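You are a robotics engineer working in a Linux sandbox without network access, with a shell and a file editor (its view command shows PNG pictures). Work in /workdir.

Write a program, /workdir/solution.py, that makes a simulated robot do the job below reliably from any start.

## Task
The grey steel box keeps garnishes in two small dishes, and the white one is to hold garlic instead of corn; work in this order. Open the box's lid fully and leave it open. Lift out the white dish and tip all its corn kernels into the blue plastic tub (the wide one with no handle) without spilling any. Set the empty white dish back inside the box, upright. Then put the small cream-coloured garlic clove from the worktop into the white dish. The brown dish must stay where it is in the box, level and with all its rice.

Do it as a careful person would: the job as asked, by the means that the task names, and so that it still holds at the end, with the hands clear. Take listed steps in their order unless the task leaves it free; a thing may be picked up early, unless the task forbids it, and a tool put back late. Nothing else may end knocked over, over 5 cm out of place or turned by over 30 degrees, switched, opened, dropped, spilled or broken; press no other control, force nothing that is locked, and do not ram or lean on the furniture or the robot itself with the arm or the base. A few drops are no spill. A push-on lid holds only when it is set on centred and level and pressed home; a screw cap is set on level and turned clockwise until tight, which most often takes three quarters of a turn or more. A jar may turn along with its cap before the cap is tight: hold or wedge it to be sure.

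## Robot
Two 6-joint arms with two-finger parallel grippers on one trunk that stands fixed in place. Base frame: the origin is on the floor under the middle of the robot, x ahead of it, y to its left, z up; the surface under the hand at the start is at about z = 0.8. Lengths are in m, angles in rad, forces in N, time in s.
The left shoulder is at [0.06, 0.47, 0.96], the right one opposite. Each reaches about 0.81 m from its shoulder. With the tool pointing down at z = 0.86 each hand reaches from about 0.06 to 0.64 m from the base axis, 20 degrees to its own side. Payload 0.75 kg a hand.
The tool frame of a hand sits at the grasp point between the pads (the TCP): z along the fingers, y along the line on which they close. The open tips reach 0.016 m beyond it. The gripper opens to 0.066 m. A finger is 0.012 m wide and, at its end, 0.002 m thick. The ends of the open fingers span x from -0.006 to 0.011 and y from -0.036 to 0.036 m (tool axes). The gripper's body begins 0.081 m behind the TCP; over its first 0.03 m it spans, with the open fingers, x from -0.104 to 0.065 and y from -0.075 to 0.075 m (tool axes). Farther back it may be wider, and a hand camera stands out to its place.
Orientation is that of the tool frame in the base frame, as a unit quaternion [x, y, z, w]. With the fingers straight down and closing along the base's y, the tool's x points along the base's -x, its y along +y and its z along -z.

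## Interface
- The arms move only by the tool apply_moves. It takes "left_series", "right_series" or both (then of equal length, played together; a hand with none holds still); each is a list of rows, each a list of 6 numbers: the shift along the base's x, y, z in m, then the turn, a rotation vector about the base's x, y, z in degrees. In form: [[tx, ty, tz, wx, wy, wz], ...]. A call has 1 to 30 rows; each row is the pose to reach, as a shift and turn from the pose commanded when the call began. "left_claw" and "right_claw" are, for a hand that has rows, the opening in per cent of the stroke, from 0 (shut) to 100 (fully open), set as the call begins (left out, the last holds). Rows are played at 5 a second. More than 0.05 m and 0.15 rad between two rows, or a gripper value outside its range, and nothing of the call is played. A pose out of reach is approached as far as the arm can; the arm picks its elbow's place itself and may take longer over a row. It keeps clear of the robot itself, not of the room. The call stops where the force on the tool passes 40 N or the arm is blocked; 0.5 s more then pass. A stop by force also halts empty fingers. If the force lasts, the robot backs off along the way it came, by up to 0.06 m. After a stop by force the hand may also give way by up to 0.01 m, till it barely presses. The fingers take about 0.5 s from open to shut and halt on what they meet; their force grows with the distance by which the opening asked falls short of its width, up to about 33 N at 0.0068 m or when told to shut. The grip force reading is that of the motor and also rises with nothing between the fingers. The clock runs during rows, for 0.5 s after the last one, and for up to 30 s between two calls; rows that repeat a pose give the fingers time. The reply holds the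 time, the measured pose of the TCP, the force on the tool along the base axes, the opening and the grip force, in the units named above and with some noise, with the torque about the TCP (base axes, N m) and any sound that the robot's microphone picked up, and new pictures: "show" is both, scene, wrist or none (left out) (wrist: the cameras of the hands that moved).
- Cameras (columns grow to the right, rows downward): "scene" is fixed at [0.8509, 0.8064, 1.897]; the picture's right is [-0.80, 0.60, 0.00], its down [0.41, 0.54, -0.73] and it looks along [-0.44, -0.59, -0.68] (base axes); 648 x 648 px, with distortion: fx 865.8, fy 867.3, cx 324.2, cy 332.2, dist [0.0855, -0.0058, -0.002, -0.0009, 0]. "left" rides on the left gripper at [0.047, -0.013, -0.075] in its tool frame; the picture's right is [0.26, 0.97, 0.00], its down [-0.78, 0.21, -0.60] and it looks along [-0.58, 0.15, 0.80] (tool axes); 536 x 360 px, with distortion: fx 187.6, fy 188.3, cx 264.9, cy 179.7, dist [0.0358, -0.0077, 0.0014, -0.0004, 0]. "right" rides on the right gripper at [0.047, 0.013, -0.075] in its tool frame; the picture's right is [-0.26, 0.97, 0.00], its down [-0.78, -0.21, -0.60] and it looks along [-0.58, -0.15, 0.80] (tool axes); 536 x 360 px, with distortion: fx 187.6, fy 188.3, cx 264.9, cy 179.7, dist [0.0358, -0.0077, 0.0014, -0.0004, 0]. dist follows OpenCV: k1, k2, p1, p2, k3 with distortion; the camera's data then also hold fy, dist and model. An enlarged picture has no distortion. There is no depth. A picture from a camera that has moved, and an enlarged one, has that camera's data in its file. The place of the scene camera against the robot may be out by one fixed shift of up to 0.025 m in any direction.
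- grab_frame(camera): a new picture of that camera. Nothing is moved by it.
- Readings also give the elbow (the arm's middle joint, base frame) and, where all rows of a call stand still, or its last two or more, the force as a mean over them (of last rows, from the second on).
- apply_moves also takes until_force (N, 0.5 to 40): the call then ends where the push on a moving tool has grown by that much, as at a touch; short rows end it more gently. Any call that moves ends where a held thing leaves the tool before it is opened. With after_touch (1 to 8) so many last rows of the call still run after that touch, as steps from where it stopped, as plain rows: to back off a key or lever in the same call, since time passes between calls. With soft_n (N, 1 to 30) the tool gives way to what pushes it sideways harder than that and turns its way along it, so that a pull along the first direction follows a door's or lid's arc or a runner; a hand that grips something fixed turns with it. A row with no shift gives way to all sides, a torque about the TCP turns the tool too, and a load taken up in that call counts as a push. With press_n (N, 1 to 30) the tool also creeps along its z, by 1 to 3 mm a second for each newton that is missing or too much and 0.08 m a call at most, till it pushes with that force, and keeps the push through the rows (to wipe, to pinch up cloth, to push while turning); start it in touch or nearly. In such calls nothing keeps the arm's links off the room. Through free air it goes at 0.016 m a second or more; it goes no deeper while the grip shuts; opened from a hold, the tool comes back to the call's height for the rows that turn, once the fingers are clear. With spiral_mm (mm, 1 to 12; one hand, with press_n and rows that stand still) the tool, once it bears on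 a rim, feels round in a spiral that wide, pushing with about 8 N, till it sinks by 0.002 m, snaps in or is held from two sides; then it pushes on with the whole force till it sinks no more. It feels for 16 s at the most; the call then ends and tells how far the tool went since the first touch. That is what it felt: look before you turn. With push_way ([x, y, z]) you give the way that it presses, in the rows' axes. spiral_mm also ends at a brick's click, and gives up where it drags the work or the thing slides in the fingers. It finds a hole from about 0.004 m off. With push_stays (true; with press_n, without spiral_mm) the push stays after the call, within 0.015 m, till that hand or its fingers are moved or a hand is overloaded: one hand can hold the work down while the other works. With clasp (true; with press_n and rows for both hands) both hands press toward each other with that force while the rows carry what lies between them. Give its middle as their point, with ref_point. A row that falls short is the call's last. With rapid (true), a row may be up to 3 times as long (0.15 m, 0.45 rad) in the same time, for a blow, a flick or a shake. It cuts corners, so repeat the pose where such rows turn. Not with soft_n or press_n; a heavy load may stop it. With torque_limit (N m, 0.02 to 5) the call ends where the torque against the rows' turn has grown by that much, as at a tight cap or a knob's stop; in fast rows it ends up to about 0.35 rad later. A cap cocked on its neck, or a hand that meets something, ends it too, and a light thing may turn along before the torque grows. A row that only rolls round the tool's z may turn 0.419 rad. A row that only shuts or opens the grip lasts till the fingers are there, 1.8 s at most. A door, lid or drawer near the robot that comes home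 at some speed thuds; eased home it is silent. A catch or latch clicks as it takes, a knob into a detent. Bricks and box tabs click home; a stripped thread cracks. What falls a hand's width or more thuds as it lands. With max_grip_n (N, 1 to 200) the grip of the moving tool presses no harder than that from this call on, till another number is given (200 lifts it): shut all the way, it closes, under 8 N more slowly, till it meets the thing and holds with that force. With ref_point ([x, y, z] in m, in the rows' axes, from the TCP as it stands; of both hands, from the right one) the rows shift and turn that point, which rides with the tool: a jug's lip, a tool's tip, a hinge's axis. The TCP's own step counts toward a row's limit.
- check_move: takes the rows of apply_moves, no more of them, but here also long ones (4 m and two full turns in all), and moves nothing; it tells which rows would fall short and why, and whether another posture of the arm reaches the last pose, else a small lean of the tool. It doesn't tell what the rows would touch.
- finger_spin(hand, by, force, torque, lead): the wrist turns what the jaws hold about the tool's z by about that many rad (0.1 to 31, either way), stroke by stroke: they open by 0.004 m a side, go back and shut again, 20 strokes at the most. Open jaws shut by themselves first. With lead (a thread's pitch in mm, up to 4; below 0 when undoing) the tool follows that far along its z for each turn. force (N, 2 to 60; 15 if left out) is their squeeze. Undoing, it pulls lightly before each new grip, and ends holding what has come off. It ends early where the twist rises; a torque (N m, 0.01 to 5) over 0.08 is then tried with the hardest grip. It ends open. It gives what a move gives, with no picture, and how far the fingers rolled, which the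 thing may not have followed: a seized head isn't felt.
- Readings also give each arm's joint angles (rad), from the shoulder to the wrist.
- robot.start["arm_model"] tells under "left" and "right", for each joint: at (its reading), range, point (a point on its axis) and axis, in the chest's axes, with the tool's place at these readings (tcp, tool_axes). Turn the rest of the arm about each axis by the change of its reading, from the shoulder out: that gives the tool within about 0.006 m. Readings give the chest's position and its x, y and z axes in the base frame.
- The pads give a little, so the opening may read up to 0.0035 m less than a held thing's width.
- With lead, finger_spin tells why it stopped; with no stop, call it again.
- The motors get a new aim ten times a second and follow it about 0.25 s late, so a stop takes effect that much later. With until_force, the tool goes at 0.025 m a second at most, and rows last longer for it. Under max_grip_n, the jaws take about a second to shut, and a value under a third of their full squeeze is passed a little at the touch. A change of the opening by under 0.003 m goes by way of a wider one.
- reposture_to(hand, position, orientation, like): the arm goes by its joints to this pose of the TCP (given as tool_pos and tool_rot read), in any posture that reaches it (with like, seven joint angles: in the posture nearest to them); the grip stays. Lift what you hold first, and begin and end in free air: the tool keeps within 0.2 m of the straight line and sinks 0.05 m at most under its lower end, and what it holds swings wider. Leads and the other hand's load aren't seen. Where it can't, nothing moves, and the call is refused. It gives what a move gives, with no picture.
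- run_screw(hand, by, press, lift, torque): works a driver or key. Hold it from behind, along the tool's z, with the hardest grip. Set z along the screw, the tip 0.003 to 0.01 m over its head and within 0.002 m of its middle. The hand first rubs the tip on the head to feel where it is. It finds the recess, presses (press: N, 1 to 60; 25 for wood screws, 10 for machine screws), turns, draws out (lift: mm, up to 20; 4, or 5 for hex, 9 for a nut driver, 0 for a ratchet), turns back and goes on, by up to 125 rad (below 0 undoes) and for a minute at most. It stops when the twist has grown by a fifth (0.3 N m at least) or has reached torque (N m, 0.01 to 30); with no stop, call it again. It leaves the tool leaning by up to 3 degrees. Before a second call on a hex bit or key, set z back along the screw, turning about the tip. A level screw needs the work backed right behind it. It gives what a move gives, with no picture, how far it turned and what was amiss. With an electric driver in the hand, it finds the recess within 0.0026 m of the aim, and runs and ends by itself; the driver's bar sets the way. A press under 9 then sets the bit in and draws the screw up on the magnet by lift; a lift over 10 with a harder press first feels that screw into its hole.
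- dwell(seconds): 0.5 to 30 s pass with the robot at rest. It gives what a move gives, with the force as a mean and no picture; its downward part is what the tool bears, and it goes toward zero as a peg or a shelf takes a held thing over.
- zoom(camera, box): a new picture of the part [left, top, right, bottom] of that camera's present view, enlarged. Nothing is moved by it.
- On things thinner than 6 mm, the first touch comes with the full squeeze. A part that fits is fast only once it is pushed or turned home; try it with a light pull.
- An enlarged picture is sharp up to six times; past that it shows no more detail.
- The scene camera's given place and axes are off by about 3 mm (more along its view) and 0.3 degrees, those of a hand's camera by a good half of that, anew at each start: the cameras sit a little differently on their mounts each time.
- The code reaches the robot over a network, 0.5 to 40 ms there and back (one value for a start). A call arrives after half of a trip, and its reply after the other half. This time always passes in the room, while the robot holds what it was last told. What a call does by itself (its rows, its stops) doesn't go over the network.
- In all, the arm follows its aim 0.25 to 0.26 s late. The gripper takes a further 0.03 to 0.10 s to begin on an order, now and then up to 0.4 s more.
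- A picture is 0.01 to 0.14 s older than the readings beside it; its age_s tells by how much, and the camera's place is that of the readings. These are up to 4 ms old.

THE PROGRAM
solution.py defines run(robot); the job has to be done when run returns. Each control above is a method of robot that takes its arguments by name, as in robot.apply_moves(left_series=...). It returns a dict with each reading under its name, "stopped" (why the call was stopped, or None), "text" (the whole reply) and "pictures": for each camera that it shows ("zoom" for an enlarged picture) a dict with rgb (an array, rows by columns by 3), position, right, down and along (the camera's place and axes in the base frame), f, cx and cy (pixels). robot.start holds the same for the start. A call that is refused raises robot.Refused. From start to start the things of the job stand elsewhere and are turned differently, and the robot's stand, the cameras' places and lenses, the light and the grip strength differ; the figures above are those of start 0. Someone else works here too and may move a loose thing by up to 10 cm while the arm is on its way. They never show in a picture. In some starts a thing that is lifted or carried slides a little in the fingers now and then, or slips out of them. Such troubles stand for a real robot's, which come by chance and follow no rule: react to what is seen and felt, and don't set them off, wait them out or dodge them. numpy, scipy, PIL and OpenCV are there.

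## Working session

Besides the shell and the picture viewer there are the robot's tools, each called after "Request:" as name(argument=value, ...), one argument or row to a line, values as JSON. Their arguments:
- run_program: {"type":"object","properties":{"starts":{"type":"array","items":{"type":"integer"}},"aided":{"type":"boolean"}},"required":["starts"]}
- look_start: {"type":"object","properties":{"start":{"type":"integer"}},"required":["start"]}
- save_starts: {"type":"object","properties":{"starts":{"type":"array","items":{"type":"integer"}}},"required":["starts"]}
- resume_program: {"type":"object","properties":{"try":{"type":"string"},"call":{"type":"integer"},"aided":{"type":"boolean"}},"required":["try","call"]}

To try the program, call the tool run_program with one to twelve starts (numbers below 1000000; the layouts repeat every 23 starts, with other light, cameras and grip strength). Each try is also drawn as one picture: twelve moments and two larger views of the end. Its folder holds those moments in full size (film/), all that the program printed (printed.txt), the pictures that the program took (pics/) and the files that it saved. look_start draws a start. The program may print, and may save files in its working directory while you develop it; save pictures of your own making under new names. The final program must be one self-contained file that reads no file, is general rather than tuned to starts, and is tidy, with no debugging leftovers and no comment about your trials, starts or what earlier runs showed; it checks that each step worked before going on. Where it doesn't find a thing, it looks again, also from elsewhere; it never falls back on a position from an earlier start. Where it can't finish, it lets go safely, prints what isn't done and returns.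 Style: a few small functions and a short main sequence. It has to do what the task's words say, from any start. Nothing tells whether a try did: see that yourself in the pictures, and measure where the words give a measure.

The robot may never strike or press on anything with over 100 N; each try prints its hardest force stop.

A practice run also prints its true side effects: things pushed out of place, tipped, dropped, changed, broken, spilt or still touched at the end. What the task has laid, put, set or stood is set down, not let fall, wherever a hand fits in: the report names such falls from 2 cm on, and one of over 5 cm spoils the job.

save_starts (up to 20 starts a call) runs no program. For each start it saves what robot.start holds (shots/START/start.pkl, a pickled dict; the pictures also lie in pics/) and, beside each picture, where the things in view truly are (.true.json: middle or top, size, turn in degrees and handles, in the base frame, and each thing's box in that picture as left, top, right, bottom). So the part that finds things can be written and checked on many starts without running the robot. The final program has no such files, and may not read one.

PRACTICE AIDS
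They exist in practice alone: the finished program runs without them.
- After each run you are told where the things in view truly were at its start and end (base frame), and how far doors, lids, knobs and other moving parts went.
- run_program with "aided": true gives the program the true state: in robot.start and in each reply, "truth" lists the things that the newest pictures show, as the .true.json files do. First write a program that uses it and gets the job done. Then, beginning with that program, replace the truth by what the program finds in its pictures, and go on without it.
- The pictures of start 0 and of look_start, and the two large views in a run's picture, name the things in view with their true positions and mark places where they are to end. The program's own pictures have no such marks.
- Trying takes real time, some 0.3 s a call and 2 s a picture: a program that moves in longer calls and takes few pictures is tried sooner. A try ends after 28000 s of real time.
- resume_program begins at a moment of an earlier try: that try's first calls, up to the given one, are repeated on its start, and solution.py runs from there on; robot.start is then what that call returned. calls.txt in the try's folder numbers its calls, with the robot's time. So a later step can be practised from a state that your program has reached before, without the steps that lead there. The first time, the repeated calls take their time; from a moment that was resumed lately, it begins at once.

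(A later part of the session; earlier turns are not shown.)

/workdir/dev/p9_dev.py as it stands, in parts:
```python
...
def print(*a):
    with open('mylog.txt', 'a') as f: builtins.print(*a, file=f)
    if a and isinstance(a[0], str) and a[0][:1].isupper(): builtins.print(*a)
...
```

```bash
cd /workdir; cat solution.py
```

```text
"""Open the steel box, tip the white dish's corn into the blue tub, and put the garlic in the dish.

The hand cameras find each thing by fitting its known outline to the picture. Places are kept as
the hand that looked reads them, so that the arm's own errors cancel in the move that follows.
A pose is [x, y, z, heading, lean, roll] in m and degrees: the fingers lean from straight down
toward the heading, and roll about their own axis.
"""
from collections import namedtuple
from contextlib import suppress
from itertools import product
from operator import itemgetter
from types import SimpleNamespace

import cv2
import numpy as np
from numpy.linalg import norm
from scipy.optimize import minimize
from scipy.spatial.transform import Rotation

WORKTOP = 0.8
BOX_HALF = np.array([0.09, 0.125])
BOX_FLOOR, BOX_WALL, BOX_TOP = 0.004, 0.065, 0.08
HINGE = np.array([0.09, 0.0, BOX_WALL])
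HANDLE = np.array([-0.04, 0.0, 0.106])
DISH_RADIUS, DISH_HEIGHT, DISH_OFF_MIDDLE = 0.0422, 0.03, 0.057
TUB_RADIUS, TUB_FOOT_RADIUS, TUB_HEIGHT = 0.0665, 0.047, 0.09

ARM_LENGTH, WRIST_TO_TCP, FULL_OPENING = 0.606, 0.2, 0.066
EASY_SPAN, WORKING_SPAN, LONGEST_SPAN = 0.555, 0.584, 0.595
STAND_EDGE, STAND_TOP = 0.19, 0.835
TRAVEL_HEIGHT = 0.96
LIFT, CARRY = 0.085, 0.14
TRIES = 8
THINNEST_GRIP = 0.0008
DISH_WALL_SLOPE = 18
PINCH_RADIUS, PINCH_ABOVE_RIM, PINCH_OPENING, WIDE_PINCH = 0.0405, 0.003, 0.021, 0.034
GARLIC_MIDDLE, GARLIC_OPENING, DISH_BOTTOM = 0.007, 0.036, 0.006
PADS = np.array([0.002, 0.0, 0.009])
POUR = [(15, 0.06, 0.08), (45, 0.03, 0.04), (78, 0.008, 0.02), (122, 0.008, 0.015)]


class Failure(Exception):
    """A step could not be done."""


# ---------------------------------------------------------------- geometry

def about(axis, degrees):
    return Rotation.from_euler(axis, degrees, degrees=True)


def orientation(pose):
    return about("ZYZ", np.transpose([pose[3], 180 - pose[4], pose[5]]))


def direction(degrees):
    return np.array([np.cos(np.radians(degrees)), np.sin(np.radians(degrees)), 0.0])


def bearing(vector):
    return np.degrees(np.arctan2(vector[1], vector[0]))


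def up(height):
    return np.array([0.0, 0.0, height])


def rings(*layers):
    """Points on level circles, each given as (radius, height)."""
    return np.array([r * direction(a) + up(z) for r, z in layers for a in range(0, 360, 10)])


def finger(side, width):
    """Corners of one finger in the tool frame."""
    return np.array([[0.002 + x * min(0.006 + 0.3 * back, 0.022), side * (width / 2 + y * (0.003 + 0.34 * back)),
                      0.016 - back] for back in np.linspace(0, 0.076, 9) for x in (-1, 1) for y in (0, 1)])


# ---------------------------------------------------------------- seeing

def grey_paint(r, g, b):
    glare = np.maximum(b - 0.2, 0)
    return np.where(b - r > 0.55, 0, np.clip(b - r - glare, 0, 0.3))


def blue(r, g, b):
    return np.clip(b - r - 0.3, 0, 0.8)


def pale(r, g, b):
    return np.clip(r - 1.5 * np.clip(b - r - 0.1, 0, 0.3), -1.2, 0.1)


def whiter(r, g, b):
    return np.where(r > -0.45, np.clip(g - r, 0, 0.12), 0)


def yellow(r, g, b):
    return np.clip(g - b - 0.7 * np.abs(r - g - 0.1), 0, 0.6)


Thing = namedtuple("Thing", "name shape colour contrast foot step height_slack", defaults=[0.008])
BOX = Thing("the box", np.array(list(product(*zip(-BOX_HALF, BOX_HALF), (0, BOX_TOP)))),
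            grey_paint, 0.1, WORKTOP, 0.02)
TUB = Thing("the tub", rings((TUB_FOOT_RADIUS, 0), (TUB_RADIUS, TUB_HEIGHT)), blue, 0.3, WORKTOP, 0.02)
DISH = Thing("the white dish", rings((0.02, 0.002), (0.035, 0.016), (DISH_RADIUS, DISH_HEIGHT - 0.001)),
             pale, 0.4, WORKTOP + BOX_FLOOR, 0.012)
DISH_IN_TUB = DISH._replace(contrast=0.36)
DISH_ON_WORKTOP = DISH._replace(colour=whiter, contrast=0.035, foot=WORKTOP, height_slack=0.002)
CORN = Thing("the corn", rings((0.028, 0.015)), yellow, 0.1, WORKTOP + BOX_FLOOR, 0.01)
GARLIC = Thing("the garlic", rings((0.004, 0.001), (0.0076, 0.004), (0.0087, 0.007), (0.0076, 0.0105), (0.004, 0.0135)),
               yellow, 0.18, WORKTOP, 0.006, 0.0007)


class View:
    """One picture of a hand camera, without distortion, and the part that the hand leaves free."""

    def __init__(self, picture, tcp, hidden):
        self.lens = np.array([[picture["f"], 0, picture["cx"]], [0, picture["fy"], picture["cy"]], [0, 0, 1]])
        self.axes = np.array([picture["right"], picture["down"], picture["along"]])
        self.eye, self.tcp = np.array(picture["position"]), tcp
        rgb = cv2.undistort(np.float32(picture["rgb"]) + 4, self.lens, np.array(picture["dist"]))
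        self.tone = np.log(cv2.GaussianBlur(np.maximum(rgb, 4), (0, 0), 0.7))
        blocked = np.uint8(rgb.min(axis=2) < 3.9)
        for body in hidden:
            cv2.fillConvexPoly(blocked, cv2.convexHull(np.int32(self.pixels(body))), 1)
        self.free = cv2.dilate(blocked, np.ones((9, 9))) == 0

    def pixels(self, points):
        seen = (points - self.eye) @ (self.lens @ self.axes).T
        return np.float32(seen[:, :2] / np.maximum(seen[:, 2:], 0.005))

    def worktop_tone(self):
        """The worktop's colour, from the warmer of the pixels that it may fill."""
        grid = np.array(list(product(np.arange(0.26, 0.55, 0.005), np.arange(-0.4, 0.5, 0.005), [WORKTOP])))
        u, v = np.int32(self.pixels(grid)).T
        inside = (u >= 0) & (v >= 0) & (u < self.free.shape[1]) & (v < self.free.shape[0])
        u, v = u[inside], v[inside]
        tones = self.tone[v, u][self.free[v, u]]
        warmth = tones[:, 0] - tones[:, 2]
        return np.median(tones[warmth > np.percentile(warmth, 70)], axis=0)

    def summer(self, values):
        """A function that gives the sum of the values, and the free area, within a convex outline."""
        layers = np.dstack([values * self.free, self.free])
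        totals = np.pad(np.cumsum(layers, axis=1, dtype=float), ((0, 0), (1, 0), (0, 0)))

        def total(outline):
            hull = cv2.convexHull(outline)[:, 0]
            hull = np.roll(hull, -hull[:, 1].argmin(), axis=0)
            low = hull[:, 1].argmax()
            rows = np.arange(max(int(np.ceil(hull[0, 1])), 0), min(int(hull[low, 1]) + 1, len(totals)))
            ends = []
            for side in (hull[:low + 1], np.vstack([hull[:1], hull[:low - 1:-1]])):
                at = np.clip(np.interp(rows, side[:, 1], side[:, 0]) + 0.5, 0, totals.shape[1] - 1.001)
                k, part = at.astype(int), at[:, None] % 1
                ends.append((totals[rows, k] * (1 - part) + totals[rows, k + 1] * part).sum(axis=0))
            return ends[0] - ends[1]
        return total

    def contrast(self, total, points):
        """Mean value inside an outline and in a band round it; None where too little is in view."""
        outline = self.pixels(points)
        middle = outline.mean(axis=0)
        inner, outer = total(outline), total(middle + 1.35 * (outline - middle))
        band = outer - inner
        if inner[1] < np.clip(0.3 * cv2.contourArea(cv2.convexHull(outline)), 20, 8000) or band[1] < 0.12 * inner[1]:
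            return None
        return inner[0] / inner[1], band[0] / band[1]

    def fit(self, thing, total, start, yaw):
        """Slide, turn and tilt the thing's outline until it best covers the thing in the picture."""
        middle = thing.shape.mean(axis=0)
        sight = (start + middle - self.eye) / (self.eye - start - middle)[2]
        slack = np.array([0.04, 0.04, thing.height_slack, 0.2, 0.05, 0.05])
        weight = 0.1 * np.sqrt(total(self.pixels(thing.shape + start))[1])

        def placed(x):
            """The outline's points as seen, and the foot's place with the hand's tilt error taken out."""
            tilt = Rotation.from_rotvec([x[4], x[5], 0])
            centre = start + middle + [x[0], x[1], 0] - x[2] * sight
            points = centre + (tilt * Rotation.from_rotvec(up(np.radians(yaw) + x[3]))).apply(thing.shape - middle)
            return points, self.tcp + tilt.inv().apply(centre - self.tcp) - middle

        def cost(x):
            points, foot = placed(x)
            return weight * np.sum((np.r_[foot - start, x[3:]] / slack) ** 2) - total(self.pixels(points))[0]

        x = np.zeros(6)
        for size in (0.6, -0.4, 0.2):
            corners = np.vstack([x, x + size * np.diag([thing.step, thing.step, *slack[2:]])])
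            x = minimize(cost, x, method="Nelder-Mead", options=dict(initial_simplex=corners, maxfev=350)).x
        points, foot = placed(x)
        return np.r_[foot, yaw + np.degrees(x[3])], points

    def find(self, thing, near, within, allowed=None):
        """[x, y, z, yaw] of the middle of the thing's foot, or None if it is not seen near there."""
        values = thing.colour(*self.tone.transpose(2, 0, 1))
        total = self.summer(values)
        best, start, levels = 0, None, None
        for dx, dy in product(*[np.arange(-half, half + 1e-6, thing.step) for half in np.broadcast_to(within, 2)]):
            spot = np.array([near[0] + dx, near[1] + dy, thing.foot])
            means = self.contrast(total, thing.shape + spot)
            if means and means[0] - means[1] > best and (allowed is None or allowed(spot)):
                best, start, levels = means[0] - means[1], spot, means
        if best < thing.contrast / 2:
            return None
        evidence = self.summer(np.clip((values - np.mean(levels)) / (best / 2), -1, 1))
        place, points = self.fit(thing, evidence, start, near[3] if len(near) > 3 else 0)
        means = self.contrast(total, points)
        stands_out = means and means[0] - means[1] > thing.contrast
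        return place if stands_out and norm(place[:3] - start) < 0.012 + thing.shape[:, 0].max() else None

    def yellow_area(self, vessel, margin):
        """How much of a vessel's inside is yellower than the rest of it by the margin, in square metres."""
        inside = np.zeros(self.free.shape, np.uint8)
        outline = self.pixels(rings((0.036, DISH_HEIGHT)) + vessel[:3])
        cv2.fillConvexPoly(inside, cv2.convexHull(np.int32(outline)), 1)
        tones = self.tone[(inside > 0) & self.free]
        if not tones.size:
            raise Failure("the fingers hide what is to be checked")
        tint = (tones[:, 0] + tones[:, 1]) / 2 - tones[:, 2]
        return np.pi * 0.036 ** 2 * np.sum(tint > np.percentile(tint, 25) + margin) / inside.sum()


# ---------------------------------------------------------------- planning

def shifted(pose, shift):
    return pose + np.r_[shift, 0, 0, 0]


def drawn_back(pose, distance):
    return shifted(pose, orientation(pose).apply([0, 0, -distance]))


def raised(pose, height):
    return shifted(pose, up(height))


def padded(pose):
    """The pose that has the middle of the fingers' pads where the given one has the TCP."""
    return shifted(pose, -orientation(pose).apply(PADS))


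def in_box(box, point):
    """A point given in the box's own frame, in the base frame."""
    return box[:3] + about("z", box[3]).apply(point)


def path(poses, step):
    """The rows that lead from the first pose through the others."""
    rows = []
    for a, b in zip(poses, poses[1:]):
        count = max(norm(b[:3] - a[:3]) / step, np.abs(b[3:] - a[3:]).sum() / 8, 1)
        rows += list(np.linspace(a, b, int(np.ceil(count)) + 1)[1:])
    return rows


def gripper(width):
    """Points on the fingers, the rail, the camera mounts and the wrist, in the tool frame."""
    rail = product((-0.03, 0, 0.03), np.linspace(-0.075, 0.075, 11), (-0.081, -0.12))
    mounts = product(np.linspace(-0.104, 0.065, 12), (-0.03, 0, 0.03), (-0.081, -0.12))
    wrist = rings((0.045, -0.16), (0.045, -0.2), (0.045, -0.24))[::3]
    return np.vstack([finger(-1, width), finger(1, width), list(rail), list(mounts), wrist])


def outside(points, low, high):
    gap = np.maximum(np.array(low) - points, points - high)
    return norm(np.maximum(gap, 0), axis=1) + np.minimum(gap.max(axis=1), 0)


def room_in_tub(pose, body, tub):
    """The least distance from the body to the wall of the tub that it reaches into."""
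    points = orientation(pose).apply(body) + pose[:3] - tub[:3]
    wall = np.interp(points[:, 2], (0, TUB_HEIGHT), (TUB_FOOT_RADIUS, TUB_RADIUS)) - 0.002
    return np.maximum(wall - norm(points[:, :2], axis=1), points[:, 2] - TUB_HEIGHT).min()


def clearance(poses, body, box, vessels):
    """The least distance from the body to the open box, the things behind it, the stand and round vessels."""
    points = np.vstack([orientation(pose).apply(body) + pose[:3] for pose in poses])
    local = about("z", -box[3]).apply(points - box[:3])
    beyond = outside(local[:, :2], -BOX_HALF, BOX_HALF)
    walls = max((np.maximum(one_side, local[:, 2] - BOX_WALL) for one_side in (beyond, -beyond - 0.003)), key=np.min)
    hook = outside(local, [-0.104, -0.055, -1], [-0.09, 0, 0.05])
    hook_grip = outside(local, [-0.122, -0.017, -1], [-0.09, 0.017, 0.043])
    behind = outside(local, [BOX_HALF[0], -1, 0], [1, 1, 0.25])
    stand = outside(points, [-1, -1, 0], [STAND_EDGE, 1, STAND_TOP])
    rounds = [np.maximum(norm(points[:, :2] - place[:2], axis=1) - thing.shape[:, 0].max(),
                         points[:, 2] - place[2] - thing.shape[:, 2].max()) for thing, place in vessels]
    return np.min([walls, hook, hook_grip, behind, stand, *rounds])


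# ---------------------------------------------------------------- one arm

class Hand:
    """One arm with its gripper and camera."""

    def __init__(self, robot, side):
        self.robot, self.side = robot, side
        self.shoulder = np.add(robot.start["arm_model"][side]["point"][1], robot.start["chest position"])
        self.outward = np.sign(self.shoulder[1])
        self.read(robot.start)
        self.pose, self.commanded = np.r_[self.position, 0, 0, 0], self.rotation
        self.white = None
        self.load = None
        self.berth = None

    def read(self, reply):
        self.position = np.array(reply[self.side + "_tool_pos"])
        self.rotation = Rotation.from_quat(reply[self.side + "_tool_rot"])
        self.width, self.squeeze = reply[self.side + "_grip_width"], reply[self.side + "_gripper_force"]

    def span(self, pose):
        """The line from the shoulder to the wrist."""
        return drawn_back(pose, WRIST_TO_TCP)[:3] - self.shoulder

    def reaches(self, *poses):
        """Whether the arm can take these poses well inside its length and its wrist's ranges."""
        poses = np.array(poses)
        tool = orientation(poses.T)
        span = poses[:, :3] - tool.apply(up(WRIST_TO_TCP)) - self.shoulder
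        length = norm(span, axis=1)
        if length.max() > WORKING_SPAN or length.min() < 0.23:
            return False
        slope = np.degrees(np.arcsin(span[:, 2] / length) - np.arccos(length / ARM_LENGTH))
        wrist = about("ZY", np.c_[bearing(span.T), 90 - slope]).inv() * tool
        twist, bend, spin = np.abs(wrist.as_euler("ZYZ", degrees=True)).T
        return twist.max() < 130 and bend.min() > 15 and bend.max() < 120 and spin.max() < 165
< truncated lines 330-471 >
...le(box, angle):
    return drawn_back(np.r_[on_lid(box, HANDLE, angle), 90 + box[3], 25, 0], 0.004)


def under_lid(box, angle):
    return np.r_[on_lid(box, HINGE + [-0.14, 0.08, 0], angle), box[3] - 28, 57, 0]


def take_handle(hand, box):
    """Grip the lid's handle. Returns the box's place as this grip gives it."""
    seen = hand.search(BOX, box, 0.12, 0.22)
    seen = hand.home_in(BOX, seen, shifted(at_handle(seen, 0), -seen[:3]), distances=[0.08])
    if norm(seen[:2] - box[:2]) > 0.035:
        raise Failure("the box is no longer where it was")
    hand.move(drawn_back(at_handle(seen, 0), 0.04), opening=0.04)
    hand.glide(at_handle(seen, 0))
    hand.grip(0, force=15)
    if not 0.002 < hand.width < 0.014:
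        raise Failure("the lid's handle was missed")
    return seen + np.r_[hand.position - at_handle(seen, 0)[:3], 0]


def open_lid(left, right, job):
    """The right hand raises the lid by its handle, then the left one swings it over from beneath."""
    job.box = left.search(BOX, left.search(BOX, [0.43, -0.1], 0.16, 0.24), 0.04, 0.2)
    left.park()
    box = take_handle(right, job.box)
    arc = [at_handle(box, angle) for angle in range(0, 49, 4)]
    entry = under_lid(job.box, 30)
    right.move(*arc[1:])
    if right.width < 0.002:
        raise Failure("the lid's handle slipped out")
    left.move(shifted(entry, [-0.08, 0.06, 0.1]), shifted(entry, [-0.05, 0.02, 0.01]), opening=0)
    left.move(entry, under_lid(job.box, 36), step=0.015)
    right.grip(0.025)
    right.move(shifted(right.pose, [0.01, -0.02, 0.05]))
    right.park()
    left.move(*[under_lid(job.box, angle) for angle in np.linspace(36, 91, 16)[1:]])
    left.move(shifted(left.pose, [-0.12, 0.04, 0.04]), opening=FULL_OPENING)
    corn = left.search(CORN, in_box(job.box, [0, 0.03, 0]), (0.06, 0.11), 0.19)
    note_home(job, left.search(DISH, corn, 0.024, 0.15))


def note_home(job, dish):
    """Take the white dish's place as its own, and place the box and the brown dish by it."""
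    to_middle = about("z", job.box[3]).apply([0, np.sign(job.box[1] - dish[1]) * DISH_OFF_MIDDLE, 0])
    job.home = dish
    job.box = np.r_[dish[:3] + to_middle - up(BOX_FLOOR), job.box[3]]
    job.brown_dish = dish[:3] + 2 * to_middle


# ---------------------------------------------------------------- the corn

def best_of(options, what):
    """The entry with the highest merit among (merit, entry) pairs."""
    if not options:
        raise Failure(f"{what} is out of reach")
    return max(options, key=itemgetter(0))[1]


def plan_pinch(hand, job):
    """A pose, relative to the foot of the dish at its place, with one finger inside the rim and one outside."""
    toward = bearing(job.home[:3] - hand.shoulder)
    body = gripper(PINCH_OPENING)
    options = []
    for aside, lean, veer in product(range(-24, 20, 8), range(12, 36, 3), (-15, 0, 15, 30)):
        side, heading = 180 + hand.outward * aside, toward + hand.outward * veer
        rim = PINCH_RADIUS * direction(side) + up(DISH_HEIGHT + PINCH_ABOVE_RIM)
        pinch = np.r_[rim, heading, lean, heading + hand.outward * (90 - aside)]
        pose = shifted(pinch, job.home[:3])
        if hand.reaches(pose, raised(pose, 0.05)):
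            room = clearance([pose], body, job.box, [(TUB, job.tub)])
            wall_slope = -lean * np.cos(np.radians(heading - side))
            options.append((min(room, job.pinch_room) - 0.0004 * abs(wall_slope - DISH_WALL_SLOPE), pinch))
    return best_of(options, DISH.name)


def adapted_pinches(hand, pinch, opening, job):
    """The pinch, turned and rocked to fit where the dish has fallen, as (merit, pose). The pads rock the dish along."""
    straight = pinch[5] - pinch[3] + bearing(job.dish[:3] - hand.shoulder)
    pads = pinch[:3] + orientation(pinch).apply(PADS)
    body = gripper(opening)
    in_tub = job.dish_seen_as is DISH_IN_TUB
    for turn, rock in product(straight + np.arange(-150, 151, 15), range(-40, 41, 5)):
        heading, pitch, roll = (about("z", turn) * orientation(pinch) * about("x", rock)).as_euler("ZYZ", degrees=True)
        heading -= 360 * np.round((heading - roll - pinch[3] + pinch[5] - turn) / 360)
        offset = padded(np.r_[about("z", turn).apply(pads), heading, 180 - pitch, roll])
        pose = shifted(offset, job.dish[:3])
        if hand.reaches(pose, raised(pose, 0.05)):
            room = clearance([pose], body, job.box, [(DISH, job.brown_dish)] + ([] if in_tub else [(TUB, job.tub)]))
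            room = min(room, room_in_tub(pose, body, job.tub)) if in_tub else room
            if room > -0.002:
                yield min(room, 0.008) - 0.0002 * abs(rock) - 0.00001 * abs(turn), offset


def plan_dish(left, right, job):
    """The hand for the dish, its pinch at the dish's own place, its pinch where the dish is, and its opening."""
    if norm(job.dish[:2] - job.home[:2]) < 0.009:
        pinch = plan_pinch(left, job)
        return left, pinch, pinch, PINCH_OPENING
    opening = WIDE_PINCH if job.dish_seen_as is DISH_ON_WORKTOP else PINCH_OPENING
    options = []
    for hand, bonus in ((left, 0.005), (right, 0)):
        pinch = plan_pinch(hand, job)
        options += [(merit + bonus, (hand, pinch, offset, opening))
                    for merit, offset in adapted_pinches(hand, pinch, opening, job)]
    return best_of(options, DISH.name)


def take_dish(hand, pinch, offset, opening, job):
    """Lift the dish by its rim."""
    seen = hand.home_in(job.dish_seen_as, job.dish, offset, opening)
    if hand.glide(shifted(offset, seen[:3])) > 0.005:
        job.pinch_room += 0.005
        raise Failure("the fingers did not get down to the dish")
    hand.grip(0)
    if not THINNEST_GRIP < hand.width < 0.014:
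        raise Failure("the dish's rim was missed")
    home = (job.home + seen - job.dish)[:3]
    hand.hold(DISH.shape * [1.15, 1.15, 1] + home, shifted(pinch, home))
    hand.move(raised(hand.pose, CARRY), step=0.012)


def pouring_poses(pinch, tub, heading):
    """Poses that tip the held dish about its far lip over the middle of the tub."""
    lip = orientation(pinch).inv().apply(DISH_RADIUS * direction(pinch[3]) + up(DISH_HEIGHT) - pinch[:3])
    poses = []
    for tip, ahead, height in POUR:
        pose = np.r_[tub[:3] + ahead * direction(heading) + up(TUB_HEIGHT + height), heading, pinch[4] - tip, pinch[5]]
        poses.append(shifted(pose, -orientation(pose).apply(lip)))
    return poses


def plan_pour(hand, pinch, job):
    """The direction in which the dish is tipped with the most room."""
    straight = pinch[5] + bearing(job.tub[:3] - hand.shoulder)
    body = gripper(0.004)
    options = []
    for heading in straight + np.arange(-160, 161, 5):
        poses = pouring_poses(pinch, job.tub, heading)
        if hand.reaches(*poses):
            way = path([hand.pose, poses[0]], 0.02)[::2]
            room = min(clearance(path(poses, 0.03), body, job.box, [(TUB, job.tub)]),
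                       clearance(way, np.vstack([body, hand.load]), job.box, [(TUB, job.tub)]))
            options.append((min(room, 0.025) - 0.00005 * abs(heading - hand.pose[3]), heading))
    return best_of(options, TUB.name)


def tub_stays(hand, job):
    """Look at the tub again, and tell whether it still stands where it did."""
    seen = hand.look().find(TUB, job.tub, 0.12)
    if seen is None:
        raise Failure("the tub is no longer where it was")
    moved, job.tub = norm(seen[:2] - job.tub[:2]), seen
    return moved < 0.02


def pour(hand, pinch, job):
    for _ in range(4):
        heading = plan_pour(hand, pinch, job)
        hand.move(pouring_poses(pinch, job.tub, heading)[0], step=0.02)
        if tub_stays(hand, job):
            break
    else:
        raise Failure("the tub does not stand still")
    *tipping, tipped = pouring_poses(pinch, job.tub, heading)
    hand.move(*tipping, step=0.02)
    hand.move(*[tipped + [0, 0, 0, 0, swing, 0] for swing in (0, 6, 0, 6, 0, 0, 0)], step=0.005)
    hand.move(*tipping[::-1])


def find_dish(hand, job):
    """Find the white dish upright in the box or, should it have fallen, in the tub or on the worktop."""
    def in_the_open(spot):
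        return np.any(np.abs(spot[:2] - job.box[:2]) > BOX_HALF + 0.03) and norm(spot[:2] - job.tub[:2]) > 0.08

    places = [(DISH, job.home, 0.048, None), (DISH_IN_TUB, job.tub, 0.012, None),
              (DISH_ON_WORKTOP, (job.home + job.tub) / 2 - [0.04, 0, 0, 0], (0.132, 0.18), in_the_open)]
    for views, (thing, near, within, allowed) in product((1, 5), places):
        with suppress(Failure):
            job.dish, job.dish_seen_as = hand.search(thing, near, within, 0.15, views, allowed), thing
            if job.dish[2] > DISH.foot - 0.016:
                return
    raise Failure("the white dish was not found standing upright")


def holds_corn(hand, job):
    find_dish(hand, job)
    return hand.look().yellow_area(job.dish, 0.15) > 15e-6


def corn_in_tub(hand, job):
    job.tub = hand.search(TUB, job.tub, 0.12, 0.15)
    return hand.look().yellow_area(job.tub, 0.4) > 300e-6


def empty_dish(left, right, job):
    """The left hand pours. The right one only puts back a dish that has fallen where the left one has no room."""
    job.tub = left.search(TUB, [0.4, 0.22], 0.2, 0.22)
    full = holds_corn(left, job)
    hand, pinch, offset, opening = plan_dish(left, right, job)
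    if hand is right:
        left.park()
    take_dish(hand, pinch, offset, opening, job)
    if full and hand is left:
        pour(hand, pinch, job)
    hand.set_down()
    if hand is right:
        right.park()
    if holds_corn(left, job) or job.dish_seen_as is not DISH:
        raise Failure("the white dish is not back in the box and empty")
    if not corn_in_tub(left, job):
        print("Not done: the corn has left the dish, but it is not in the tub")


# ---------------------------------------------------------------- the garlic

def reach_options(hand, point, opening, box, vessels):
    """Poses with the fingers' pads at a point, as (merit, pose): roomy, upright and with level fingertips."""
    toward = bearing(point - hand.shoulder)
    body = gripper(opening)
    options = []
    for lean, veer, spin in product((0, 10, 20, 30, 40), range(-90, 91, 15), range(-120, 121, 15)):
        pose = padded(np.r_[point, toward + veer, lean, veer + spin])
        slant = abs(orientation(pose).apply([0, 1, 0])[2])
        if (lean or not veer) and slant < 0.26 and hand.reaches(pose, raised(pose, 0.05)):
            room = clearance([pose], body, box, vessels)
            stretch = max(norm(hand.span(pose)) + 0.03 - EASY_SPAN, 0)
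            strain = 0.0002 * lean + 0.03 * slant + 0.3 * stretch + 0.00001 * abs(spin)
            options.append((min(2 * room, 0.018 + 0.5 * room, 0.03) - strain, pose))
    return options


def plan_garlic(hands, garlic, job):
    """The hand that best takes the garlic and brings it into the dish, and its two poses relative to them."""
    vessels = [(TUB, job.tub), (DISH, job.brown_dish), (DISH, job.dish)]
    options = []
    for hand in hands:
        picks = reach_options(hand, garlic[:3] + up(GARLIC_MIDDLE), GARLIC_OPENING, job.box, vessels)
        drops = reach_options(hand, job.dish[:3] + up(DISH_BOTTOM + GARLIC_MIDDLE), 0.026, job.box, vessels[:2])
        if picks and drops:
            (pick_merit, pick), (drop_merit, drop) = (max(found, key=itemgetter(0)) for found in (picks, drops))
            plan = hand, shifted(pick, -garlic[:3]), shifted(drop, -job.dish[:3])
            options.append((2 * pick_merit + drop_merit, plan))
    return best_of(options, GARLIC.name)


def take_garlic(hand, garlic, pick):
    """Feel for the worktop with the garlic between the open fingers, see that it lies right, and lift it."""
    thing = GARLIC
    for _ in range(4):
        garlic = hand.home_in(thing, garlic, pick, GARLIC_OPENING)
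        hand.glide(raised(shifted(pick, garlic[:3]), -0.01), way=up(-1))
        thing = GARLIC._replace(foot=np.clip(hand.fingertips(), WORKTOP - 0.006, WORKTOP + 0.006))
        garlic = hand.look().find(thing, garlic, 0.018)
        if garlic is None:
            raise Failure("the garlic is no longer where it was")
        astray = hand.rotation.inv().apply(garlic[:3] + up(GARLIC_MIDDLE) - hand.position) - PADS
        if np.all(np.abs(astray) < (0.004, 0.007, 0.0033)):
            break
        hand.move(raised(hand.pose, LIFT))
    else:
        raise Failure("the fingers did not get round the garlic")
    hand.grip(0, force=7)
    if not 0.008 < hand.width < 0.026:
        raise Failure("the garlic was missed")
    hand.hold(GARLIC.shape + garlic[:3], np.r_[hand.position, pick[3:]])
    hand.move(raised(hand.pose, LIFT), step=0.015)


def garlic_in_dish(hand, job):
    job.dish = hand.search(DISH, job.dish, 0.036, 0.15)
    return hand.look().find(GARLIC._replace(foot=job.dish[2] + DISH_BOTTOM), job.dish, 0.024) is not None


def add_garlic(left, right, job):
    def in_the_open(spot):
        return all(norm(spot[:2] - place[:2]) > radius
                   for place, radius in ((job.tub, 0.055), (job.dish, 0.04), (job.brown_dish, 0.045)))

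    if garlic_in_dish(left, job):
        return
    garlic = left.search(GARLIC, [0.34, 0.05], (0.13, 0.33), 0.25, allowed=in_the_open)
    garlic = left.search(GARLIC, garlic, 0.03, 0.15, views=1, allowed=in_the_open)
    hand, pick, drop = plan_garlic((left, right), garlic, job)
    if hand is right:
        left.park()
        garlic = right.search(GARLIC, garlic, 0.03, 0.15, allowed=in_the_open)
    take_garlic(hand, garlic, pick)
    job.dish = hand.home_in(DISH, job.dish, drop, distances=(0.085, 0.042))
    for _ in range(2):
        if hand.glide(shifted(drop, job.dish[:3])) < 0.01:
            break
    hand.release()
    if not garlic_in_dish(hand, job):
        raise Failure("the garlic is not in the white dish")


# ---------------------------------------------------------------- the job

def withdraw(*hands):
    for hand in hands:
        with suppress(Failure):
            if hand.load is not None:
                hand.set_down()
        with suppress(Failure):
            if hand.squeeze > 3 and THINNEST_GRIP < hand.width < 0.05:
                hand.grip(max(hand.width + 0.012, 0.02))
            hand.load = None
            hand.park()


def run(robot):
    hands = Hand(robot, "left"), Hand(robot, "right")
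    job = SimpleNamespace(pinch_room=0.011)
    steps = [(open_lid, "open the lid"), (empty_dish, "empty the white dish into the tub"),
             (add_garlic, "put the garlic into the white dish")]
    withdraw(*hands)
    for number, (step, _) in enumerate(steps):
        for _ in range(TRIES):
            try:
                step(*hands, job)
                break
            except Failure as failure:
                print(f"Trouble: {failure}")
                withdraw(*hands)
        else:
            print("Not done:", "; ".join(name for _, name in steps[number:]))
            return
    withdraw(*hands)
```

```bash
cd /workdir; sed -n 326,475p solution.py
```

```text
        slope = np.degrees(np.arcsin(span[:, 2] / length) - np.arccos(length / ARM_LENGTH))
        wrist = about("ZY", np.c_[bearing(span.T), 90 - slope]).inv() * tool
        twist, bend, spin = np.abs(wrist.as_euler("ZYZ", degrees=True)).T
        return twist.max() < 130 and bend.min() > 15 and bend.max() < 120 and spin.max() < 165

    def drawn_in(self, pose, length):
        """The pose, shifted on the level so that the arm need not stretch beyond the length."""
        span = self.span(pose)
        excess = norm(span[:2]) - np.sqrt(length ** 2 - span[2] ** 2)
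        return shifted(pose, -max(excess, 0) * direction(bearing(span)))

    def play(self, rows, **options):
        """Play rows in one call. Returns how many were done, and what stopped the rest."""
        series, turn = [], self.commanded
        for row in rows:
            wanted = (orientation(row) * turn.inv()).as_rotvec()
            turn = Rotation.from_rotvec(wanted * 0.145 / max(norm(wanted), 0.145)) * turn
            series.append([*(row - self.pose)[:3], *(turn * self.commanded.inv()).as_rotvec(degrees=True)])
        try:
            reply = self.robot.apply_moves(**{self.side + "_series": np.array(series).tolist()}, **options)
        except self.robot.Refused as refusal:
            raise Failure(f"a move was refused ({refusal})") from refusal
        self.read(reply)
        if not reply["stopped"] and "out of reach" not in reply["text"]:
            self.pose, self.commanded = rows[-1], turn
            return len(rows), None
        done = np.argmin([norm(row[:3] - self.position) + 0.2 * (orientation(row) * self.rotation.inv()).magnitude()
                          for row in rows])
        self.pose, self.commanded = np.r_[self.position, rows[done][3:]], self.rotation
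        if "left the tool" in reply["text"]:
            self.load = None
            raise Failure(f"what the {self.side} hand held slipped out")
        return done, reply["stopped"] or "out of reach"

    def claw(self, opening):
        return {} if opening is None else {self.side + "_claw": 100 * opening / FULL_OPENING}

    def move(self, *poses, step=0.03, opening=None):
        """Go through the poses. The joints' friction can pass for a touch, so it takes several stops to end it."""
        rows = [self.drawn_in(row, LONGEST_SPAN) for row in path([self.pose, *poses], step)]
        stops = 0
        while rows:
            done, trouble = self.play(rows[:22], **self.claw(opening))
            rows = rows[done:]
            if trouble:
                stops, rows = stops + 1, path([self.pose, *rows], step)
            if stops > 3:
                raise Failure(f"the {self.side} hand was held up ({trouble})")

    def glide(self, pose, way=None):
        """Come down on a line, along the fingers if no way is given, in short steps that each make up
        for the soft arm's straying. A touch ends it and is eased. Returns the height that is left."""
        way = orientation(pose).apply(up(1)) if way is None else way
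        free_lead = self.pose[:3] - self.position
        for _ in range(25):
            rest, height = (pose[:3] - self.position) @ way, self.position[2]
            if rest < 0.001:
                break
            step = min(np.clip(0.3 * rest, 0.0035, 0.012), rest)
            _, stopped = self.play([shifted(pose, self.pose[:3] - self.position - (rest - step) * way)])
            lead = self.pose[:3] - self.position
            if not stopped and (self.position[2] - height) / way[2] > 0.7 * step:
                free_lead = lead
            elif stopped or (lead - free_lead)[2] / way[2] > (1.7 if rest < 0.02 else 2.7) * step:
                self.play([np.r_[self.position + free_lead + up(0.002), pose[3:]]])
                break
        return self.position[2] - pose[2]

    def grip(self, opening, force=200):
        self.play([self.pose] * (5 if force > 8 else 10), max_grip_n=force, **self.claw(opening))

    def hold(self, points, berth):
        """Note the held thing: points round it, as seen from the TCP at the pose where it can be set down."""
        self.load, self.berth = orientation(berth).inv().apply(points - berth[:3]), berth

    def release(self):
        self.grip(max(self.width + 0.01, 0.018))
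        self.load = None
        self.move(raised(self.pose, LIFT), step=0.015)

    def set_down(self):
        self.move(raised(self.berth, CARRY), raised(self.berth, 0.08), step=0.02)
        for _ in range(2):
            if self.glide(raised(self.berth, -0.003), way=up(-1)) < 0.012:
                break
        self.release()

    def fingertips(self):
        """The height of the lowest point of the fingers."""
        return self.position[2] + self.rotation.apply(gripper(self.width))[:, 2].min()

    def travel(self, pose, opening=None):
        """Go to a pose by way of a height that clears the tub and the box."""
        ends = [self.drawn_in(raised(p, max(TRAVEL_HEIGHT - p[2], 0)), EASY_SPAN) for p in (self.pose, pose)]
        self.move(*ends, pose, opening=opening)

    def park(self):
        self.travel(np.array([0.3, 0.38 * self.outward, 1.1, -20 * self.outward, 0, 0]))

    def vantage(self, point, distance):
        """The most upright pose that points the fingers at a point from a distance, with the arm at ease."""
        heading = bearing(point - self.shoulder)
        poses = [drawn_back(np.r_[point, heading, lean, heading], distance) for lean in range(0, 65, 5)]
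        return next((pose for pose in poses if self.reaches(pose) and norm(self.span(pose)) < EASY_SPAN), poses[-1])

    def look(self):
        picture = self.robot.grab_frame(camera=self.side)["pictures"][self.side]
        parts = [finger(-1, self.width), finger(1, self.width)] + ([] if self.load is None else [self.load])
        view = View(picture, self.position, [self.rotation.apply(p) + self.position for p in parts])
        if self.white is None:
            self.white = view.worktop_tone()
        view.tone -= self.white
        return view

    def search(self, thing, near, within, distance, views=5, allowed=None):
        """Look for a thing from above where it should be, and if need be from round about."""
        for dx, dy in ((0, 0), (-0.06, 0), (0.07, 0), (-0.03, 0.12), (-0.03, -0.12))[:views]:
            point = np.array([near[0] + dx, near[1] + dy, thing.foot + thing.shape[:, 2].max()])
            self.travel(self.vantage(point, distance))
            if self.load is None and self.width < FULL_OPENING - 0.005:
                self.grip(FULL_OPENING)
            place = self.look().find(thing, near, within, allowed)
            if place is not None:
                return place
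        raise Failure(f"{thing.name} was not found")

    def home_in(self, thing, place, offset, opening=None, distances=(0.085, 0.05, 0.028)):
        """Approach a pose that is fixed to a thing, and look for the thing again from each distance."""
        self.travel(drawn_back(shifted(offset, place[:3]), distances[0]), opening=opening)
        for distance in distances:
            if distance < distances[0]:
                self.glide(drawn_back(shifted(offset, place[:3]), distance))
            seen = self.look().find(thing, place, 3 * thing.step)
            if seen is None or norm(seen[:2] - place[:2]) > 0.035:
                raise Failure(f"{thing.name} is no longer where it was")
            place = seen
        return place

# ---------------------------------------------------------------- the lid

def on_lid(box, point, angle):
    """Where a point, given in the box's frame with the lid shut, is with the lid opened by the angle."""
    return in_box(box, HINGE + about("y", angle).apply(point - HINGE))


def at_handle(box, angle):
    return drawn_back(np.r_[on_lid(box, HANDLE, angle), 90 + box[3], 25, 0], 0.004)


def under_lid(box, angle):
```

View /workdir/runs/038_start205/film.png

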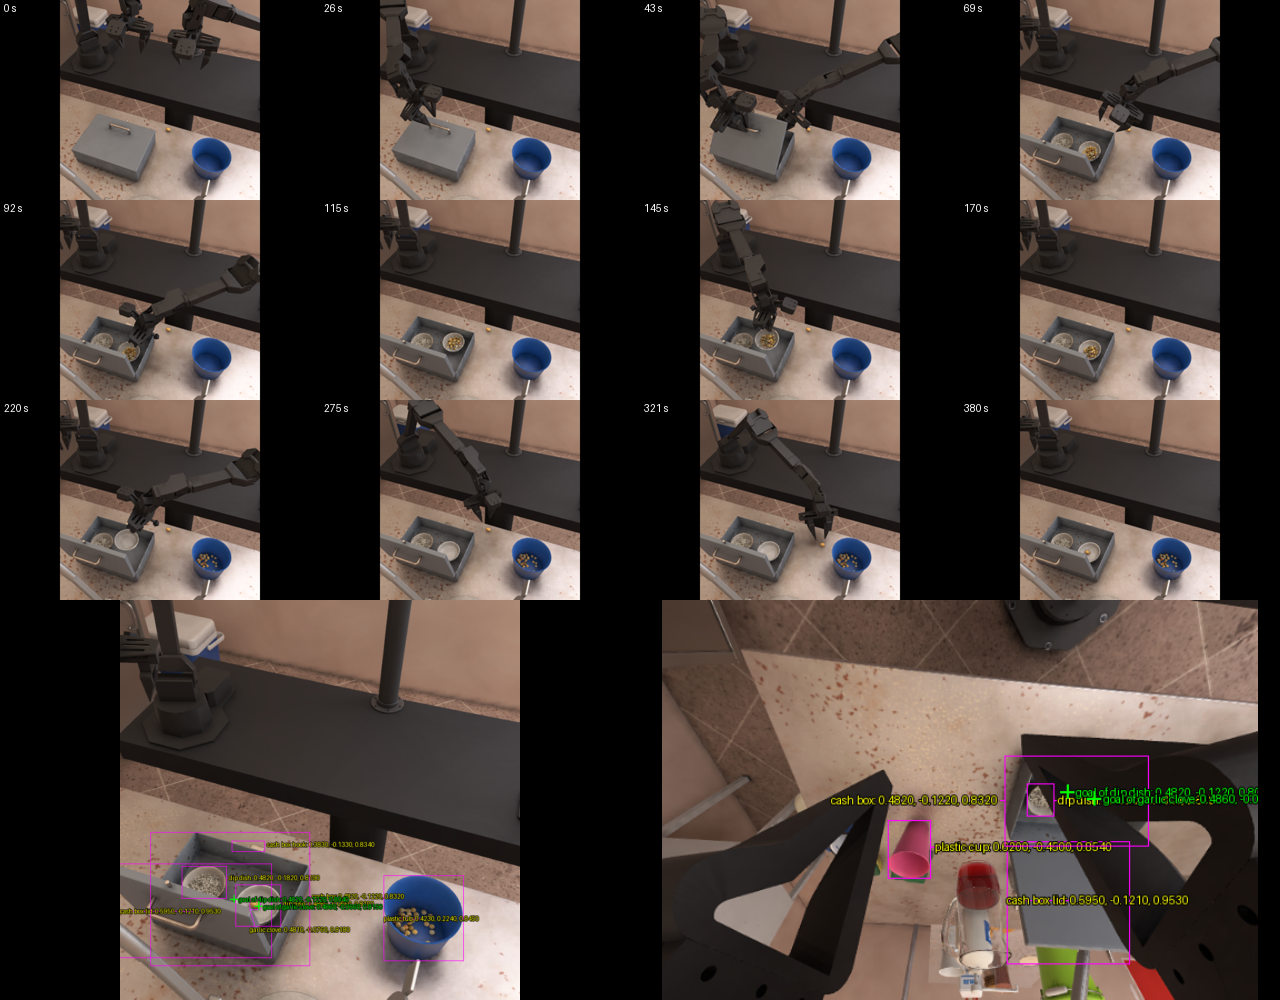

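View /workdir/runs/038_start206/film.png

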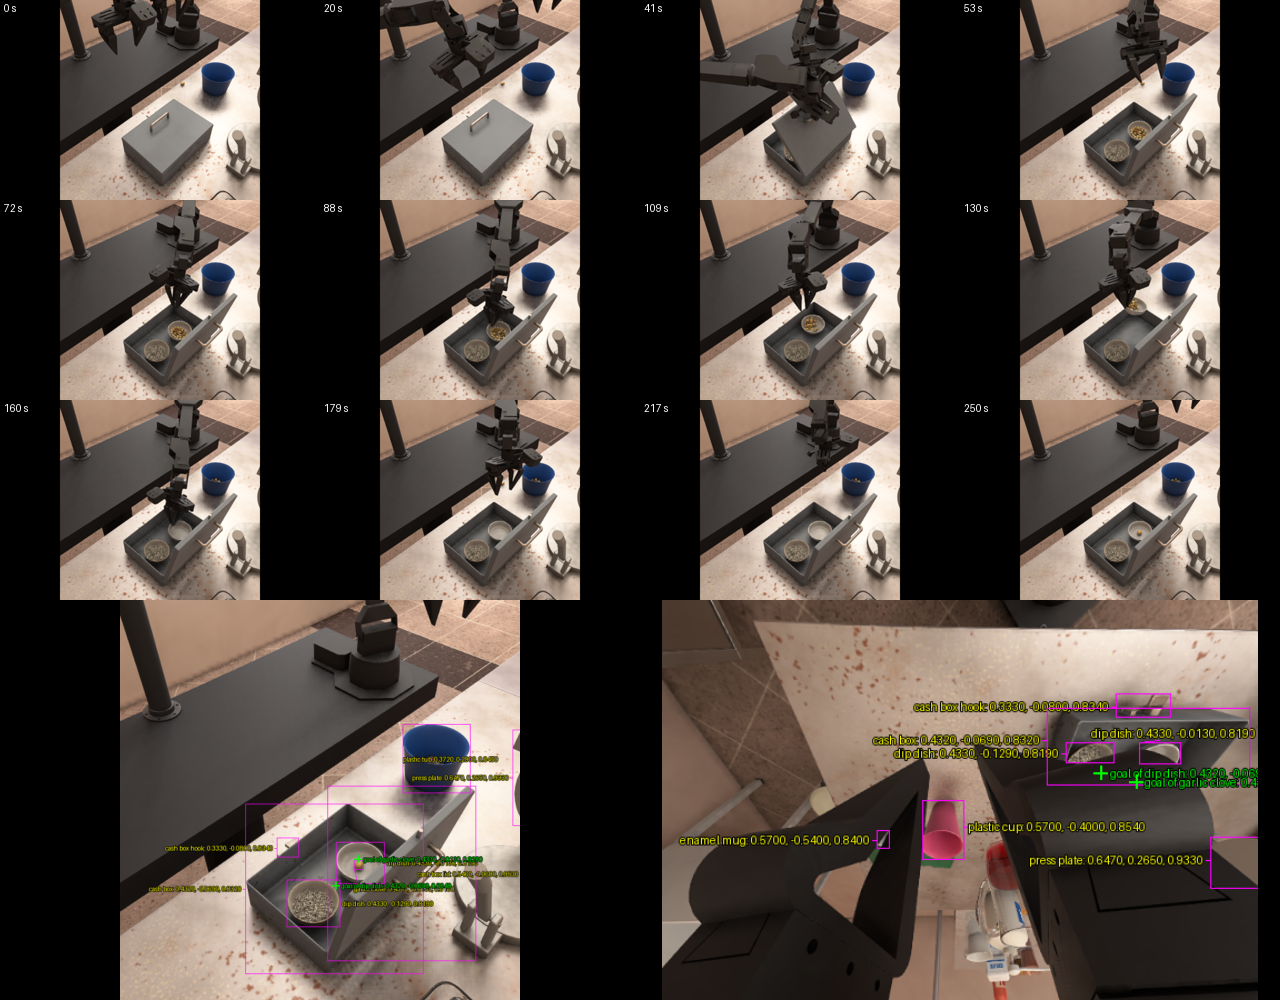

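```bash
cd /workdir; ls runs/038_start200/film; cat dev/show.py; for s in 200 201 202 203 204 205 206 207 208 209 210 211; do ls runs/038_start$s/pics/*.png | tail -1; done; tail -5 runs/038_start200/calls.txt
```

```text
00_0s.png
01_23s.png
02_33s.png
03_53s.png
04_72s.png
05_91s.png
06_105s.png
07_124s.png
08_151s.png
09_182s.png
10_203s.png
11_230s.png
import sys
from common import *
# show.py out cols scale files...
ims=[cv2.imread(f)[:,:,::-1].copy() for f in sys.argv[4:]]
for i,f in zip(ims,sys.argv[4:]): cv2.putText(i,f.split('/')[-1][:-4],(4,16),0,.55,(0,255,0),1,cv2.LINE_AA)
sheet(ims,int(sys.argv[2]),sys.argv[1],float(sys.argv[3]))
runs/038_start200/pics/183_right.png
runs/038_start201/pics/176_left.png
runs/038_start202/pics/207_right.png
runs/038_start203/pics/181_right.png
runs/038_start204/pics/172_left.png
runs/038_start205/pics/318_right.png
runs/038_start206/pics/214_left.png
runs/038_start207/pics/190_right.png
runs/038_start208/pics/187_right.png
runs/038_start209/pics/205_right.png
runs/038_start210/pics/209_right.png
runs/038_start211/pics/182_right.png
153 224.3 s apply_moves
154 224.3 s grab_frame
155 224.9 s grab_frame
156 226.5 s apply_moves
157 229.8 s apply_moves
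```

```bash
cd /workdir/dev; cat > e38.py <<'E'
import sys,glob,cv2,numpy as np
run=sys.argv[1]
ims=[]
for d in sorted(glob.glob(f'../runs/{run}_start*')):
    f=sorted(glob.glob(d+'/film/*.png'))[-1]
    im=cv2.imread(f); 
    im=cv2.resize(im,(480,480),interpolation=cv2.INTER_AREA) if im.shape[0]!=480 else im
    cv2.putText(im,d[-3:],(4,22),0,.8,(0,255,0),2,cv2.LINE_AA); ims.append(im)
for k in range(0,len(ims),6):
    part=ims[k:k+6]
    while len(part)<6: part.append(np.zeros_like(ims[0]))
    cv2.imwrite(f'/tmp/end{k//6}.png',np.vstack([np.hstack(part[:3]),np.hstack(part[3:])]))
print(cv2.imread(f).shape)
E
python e38.py 038
```

```text
(400, 640, 3)
```

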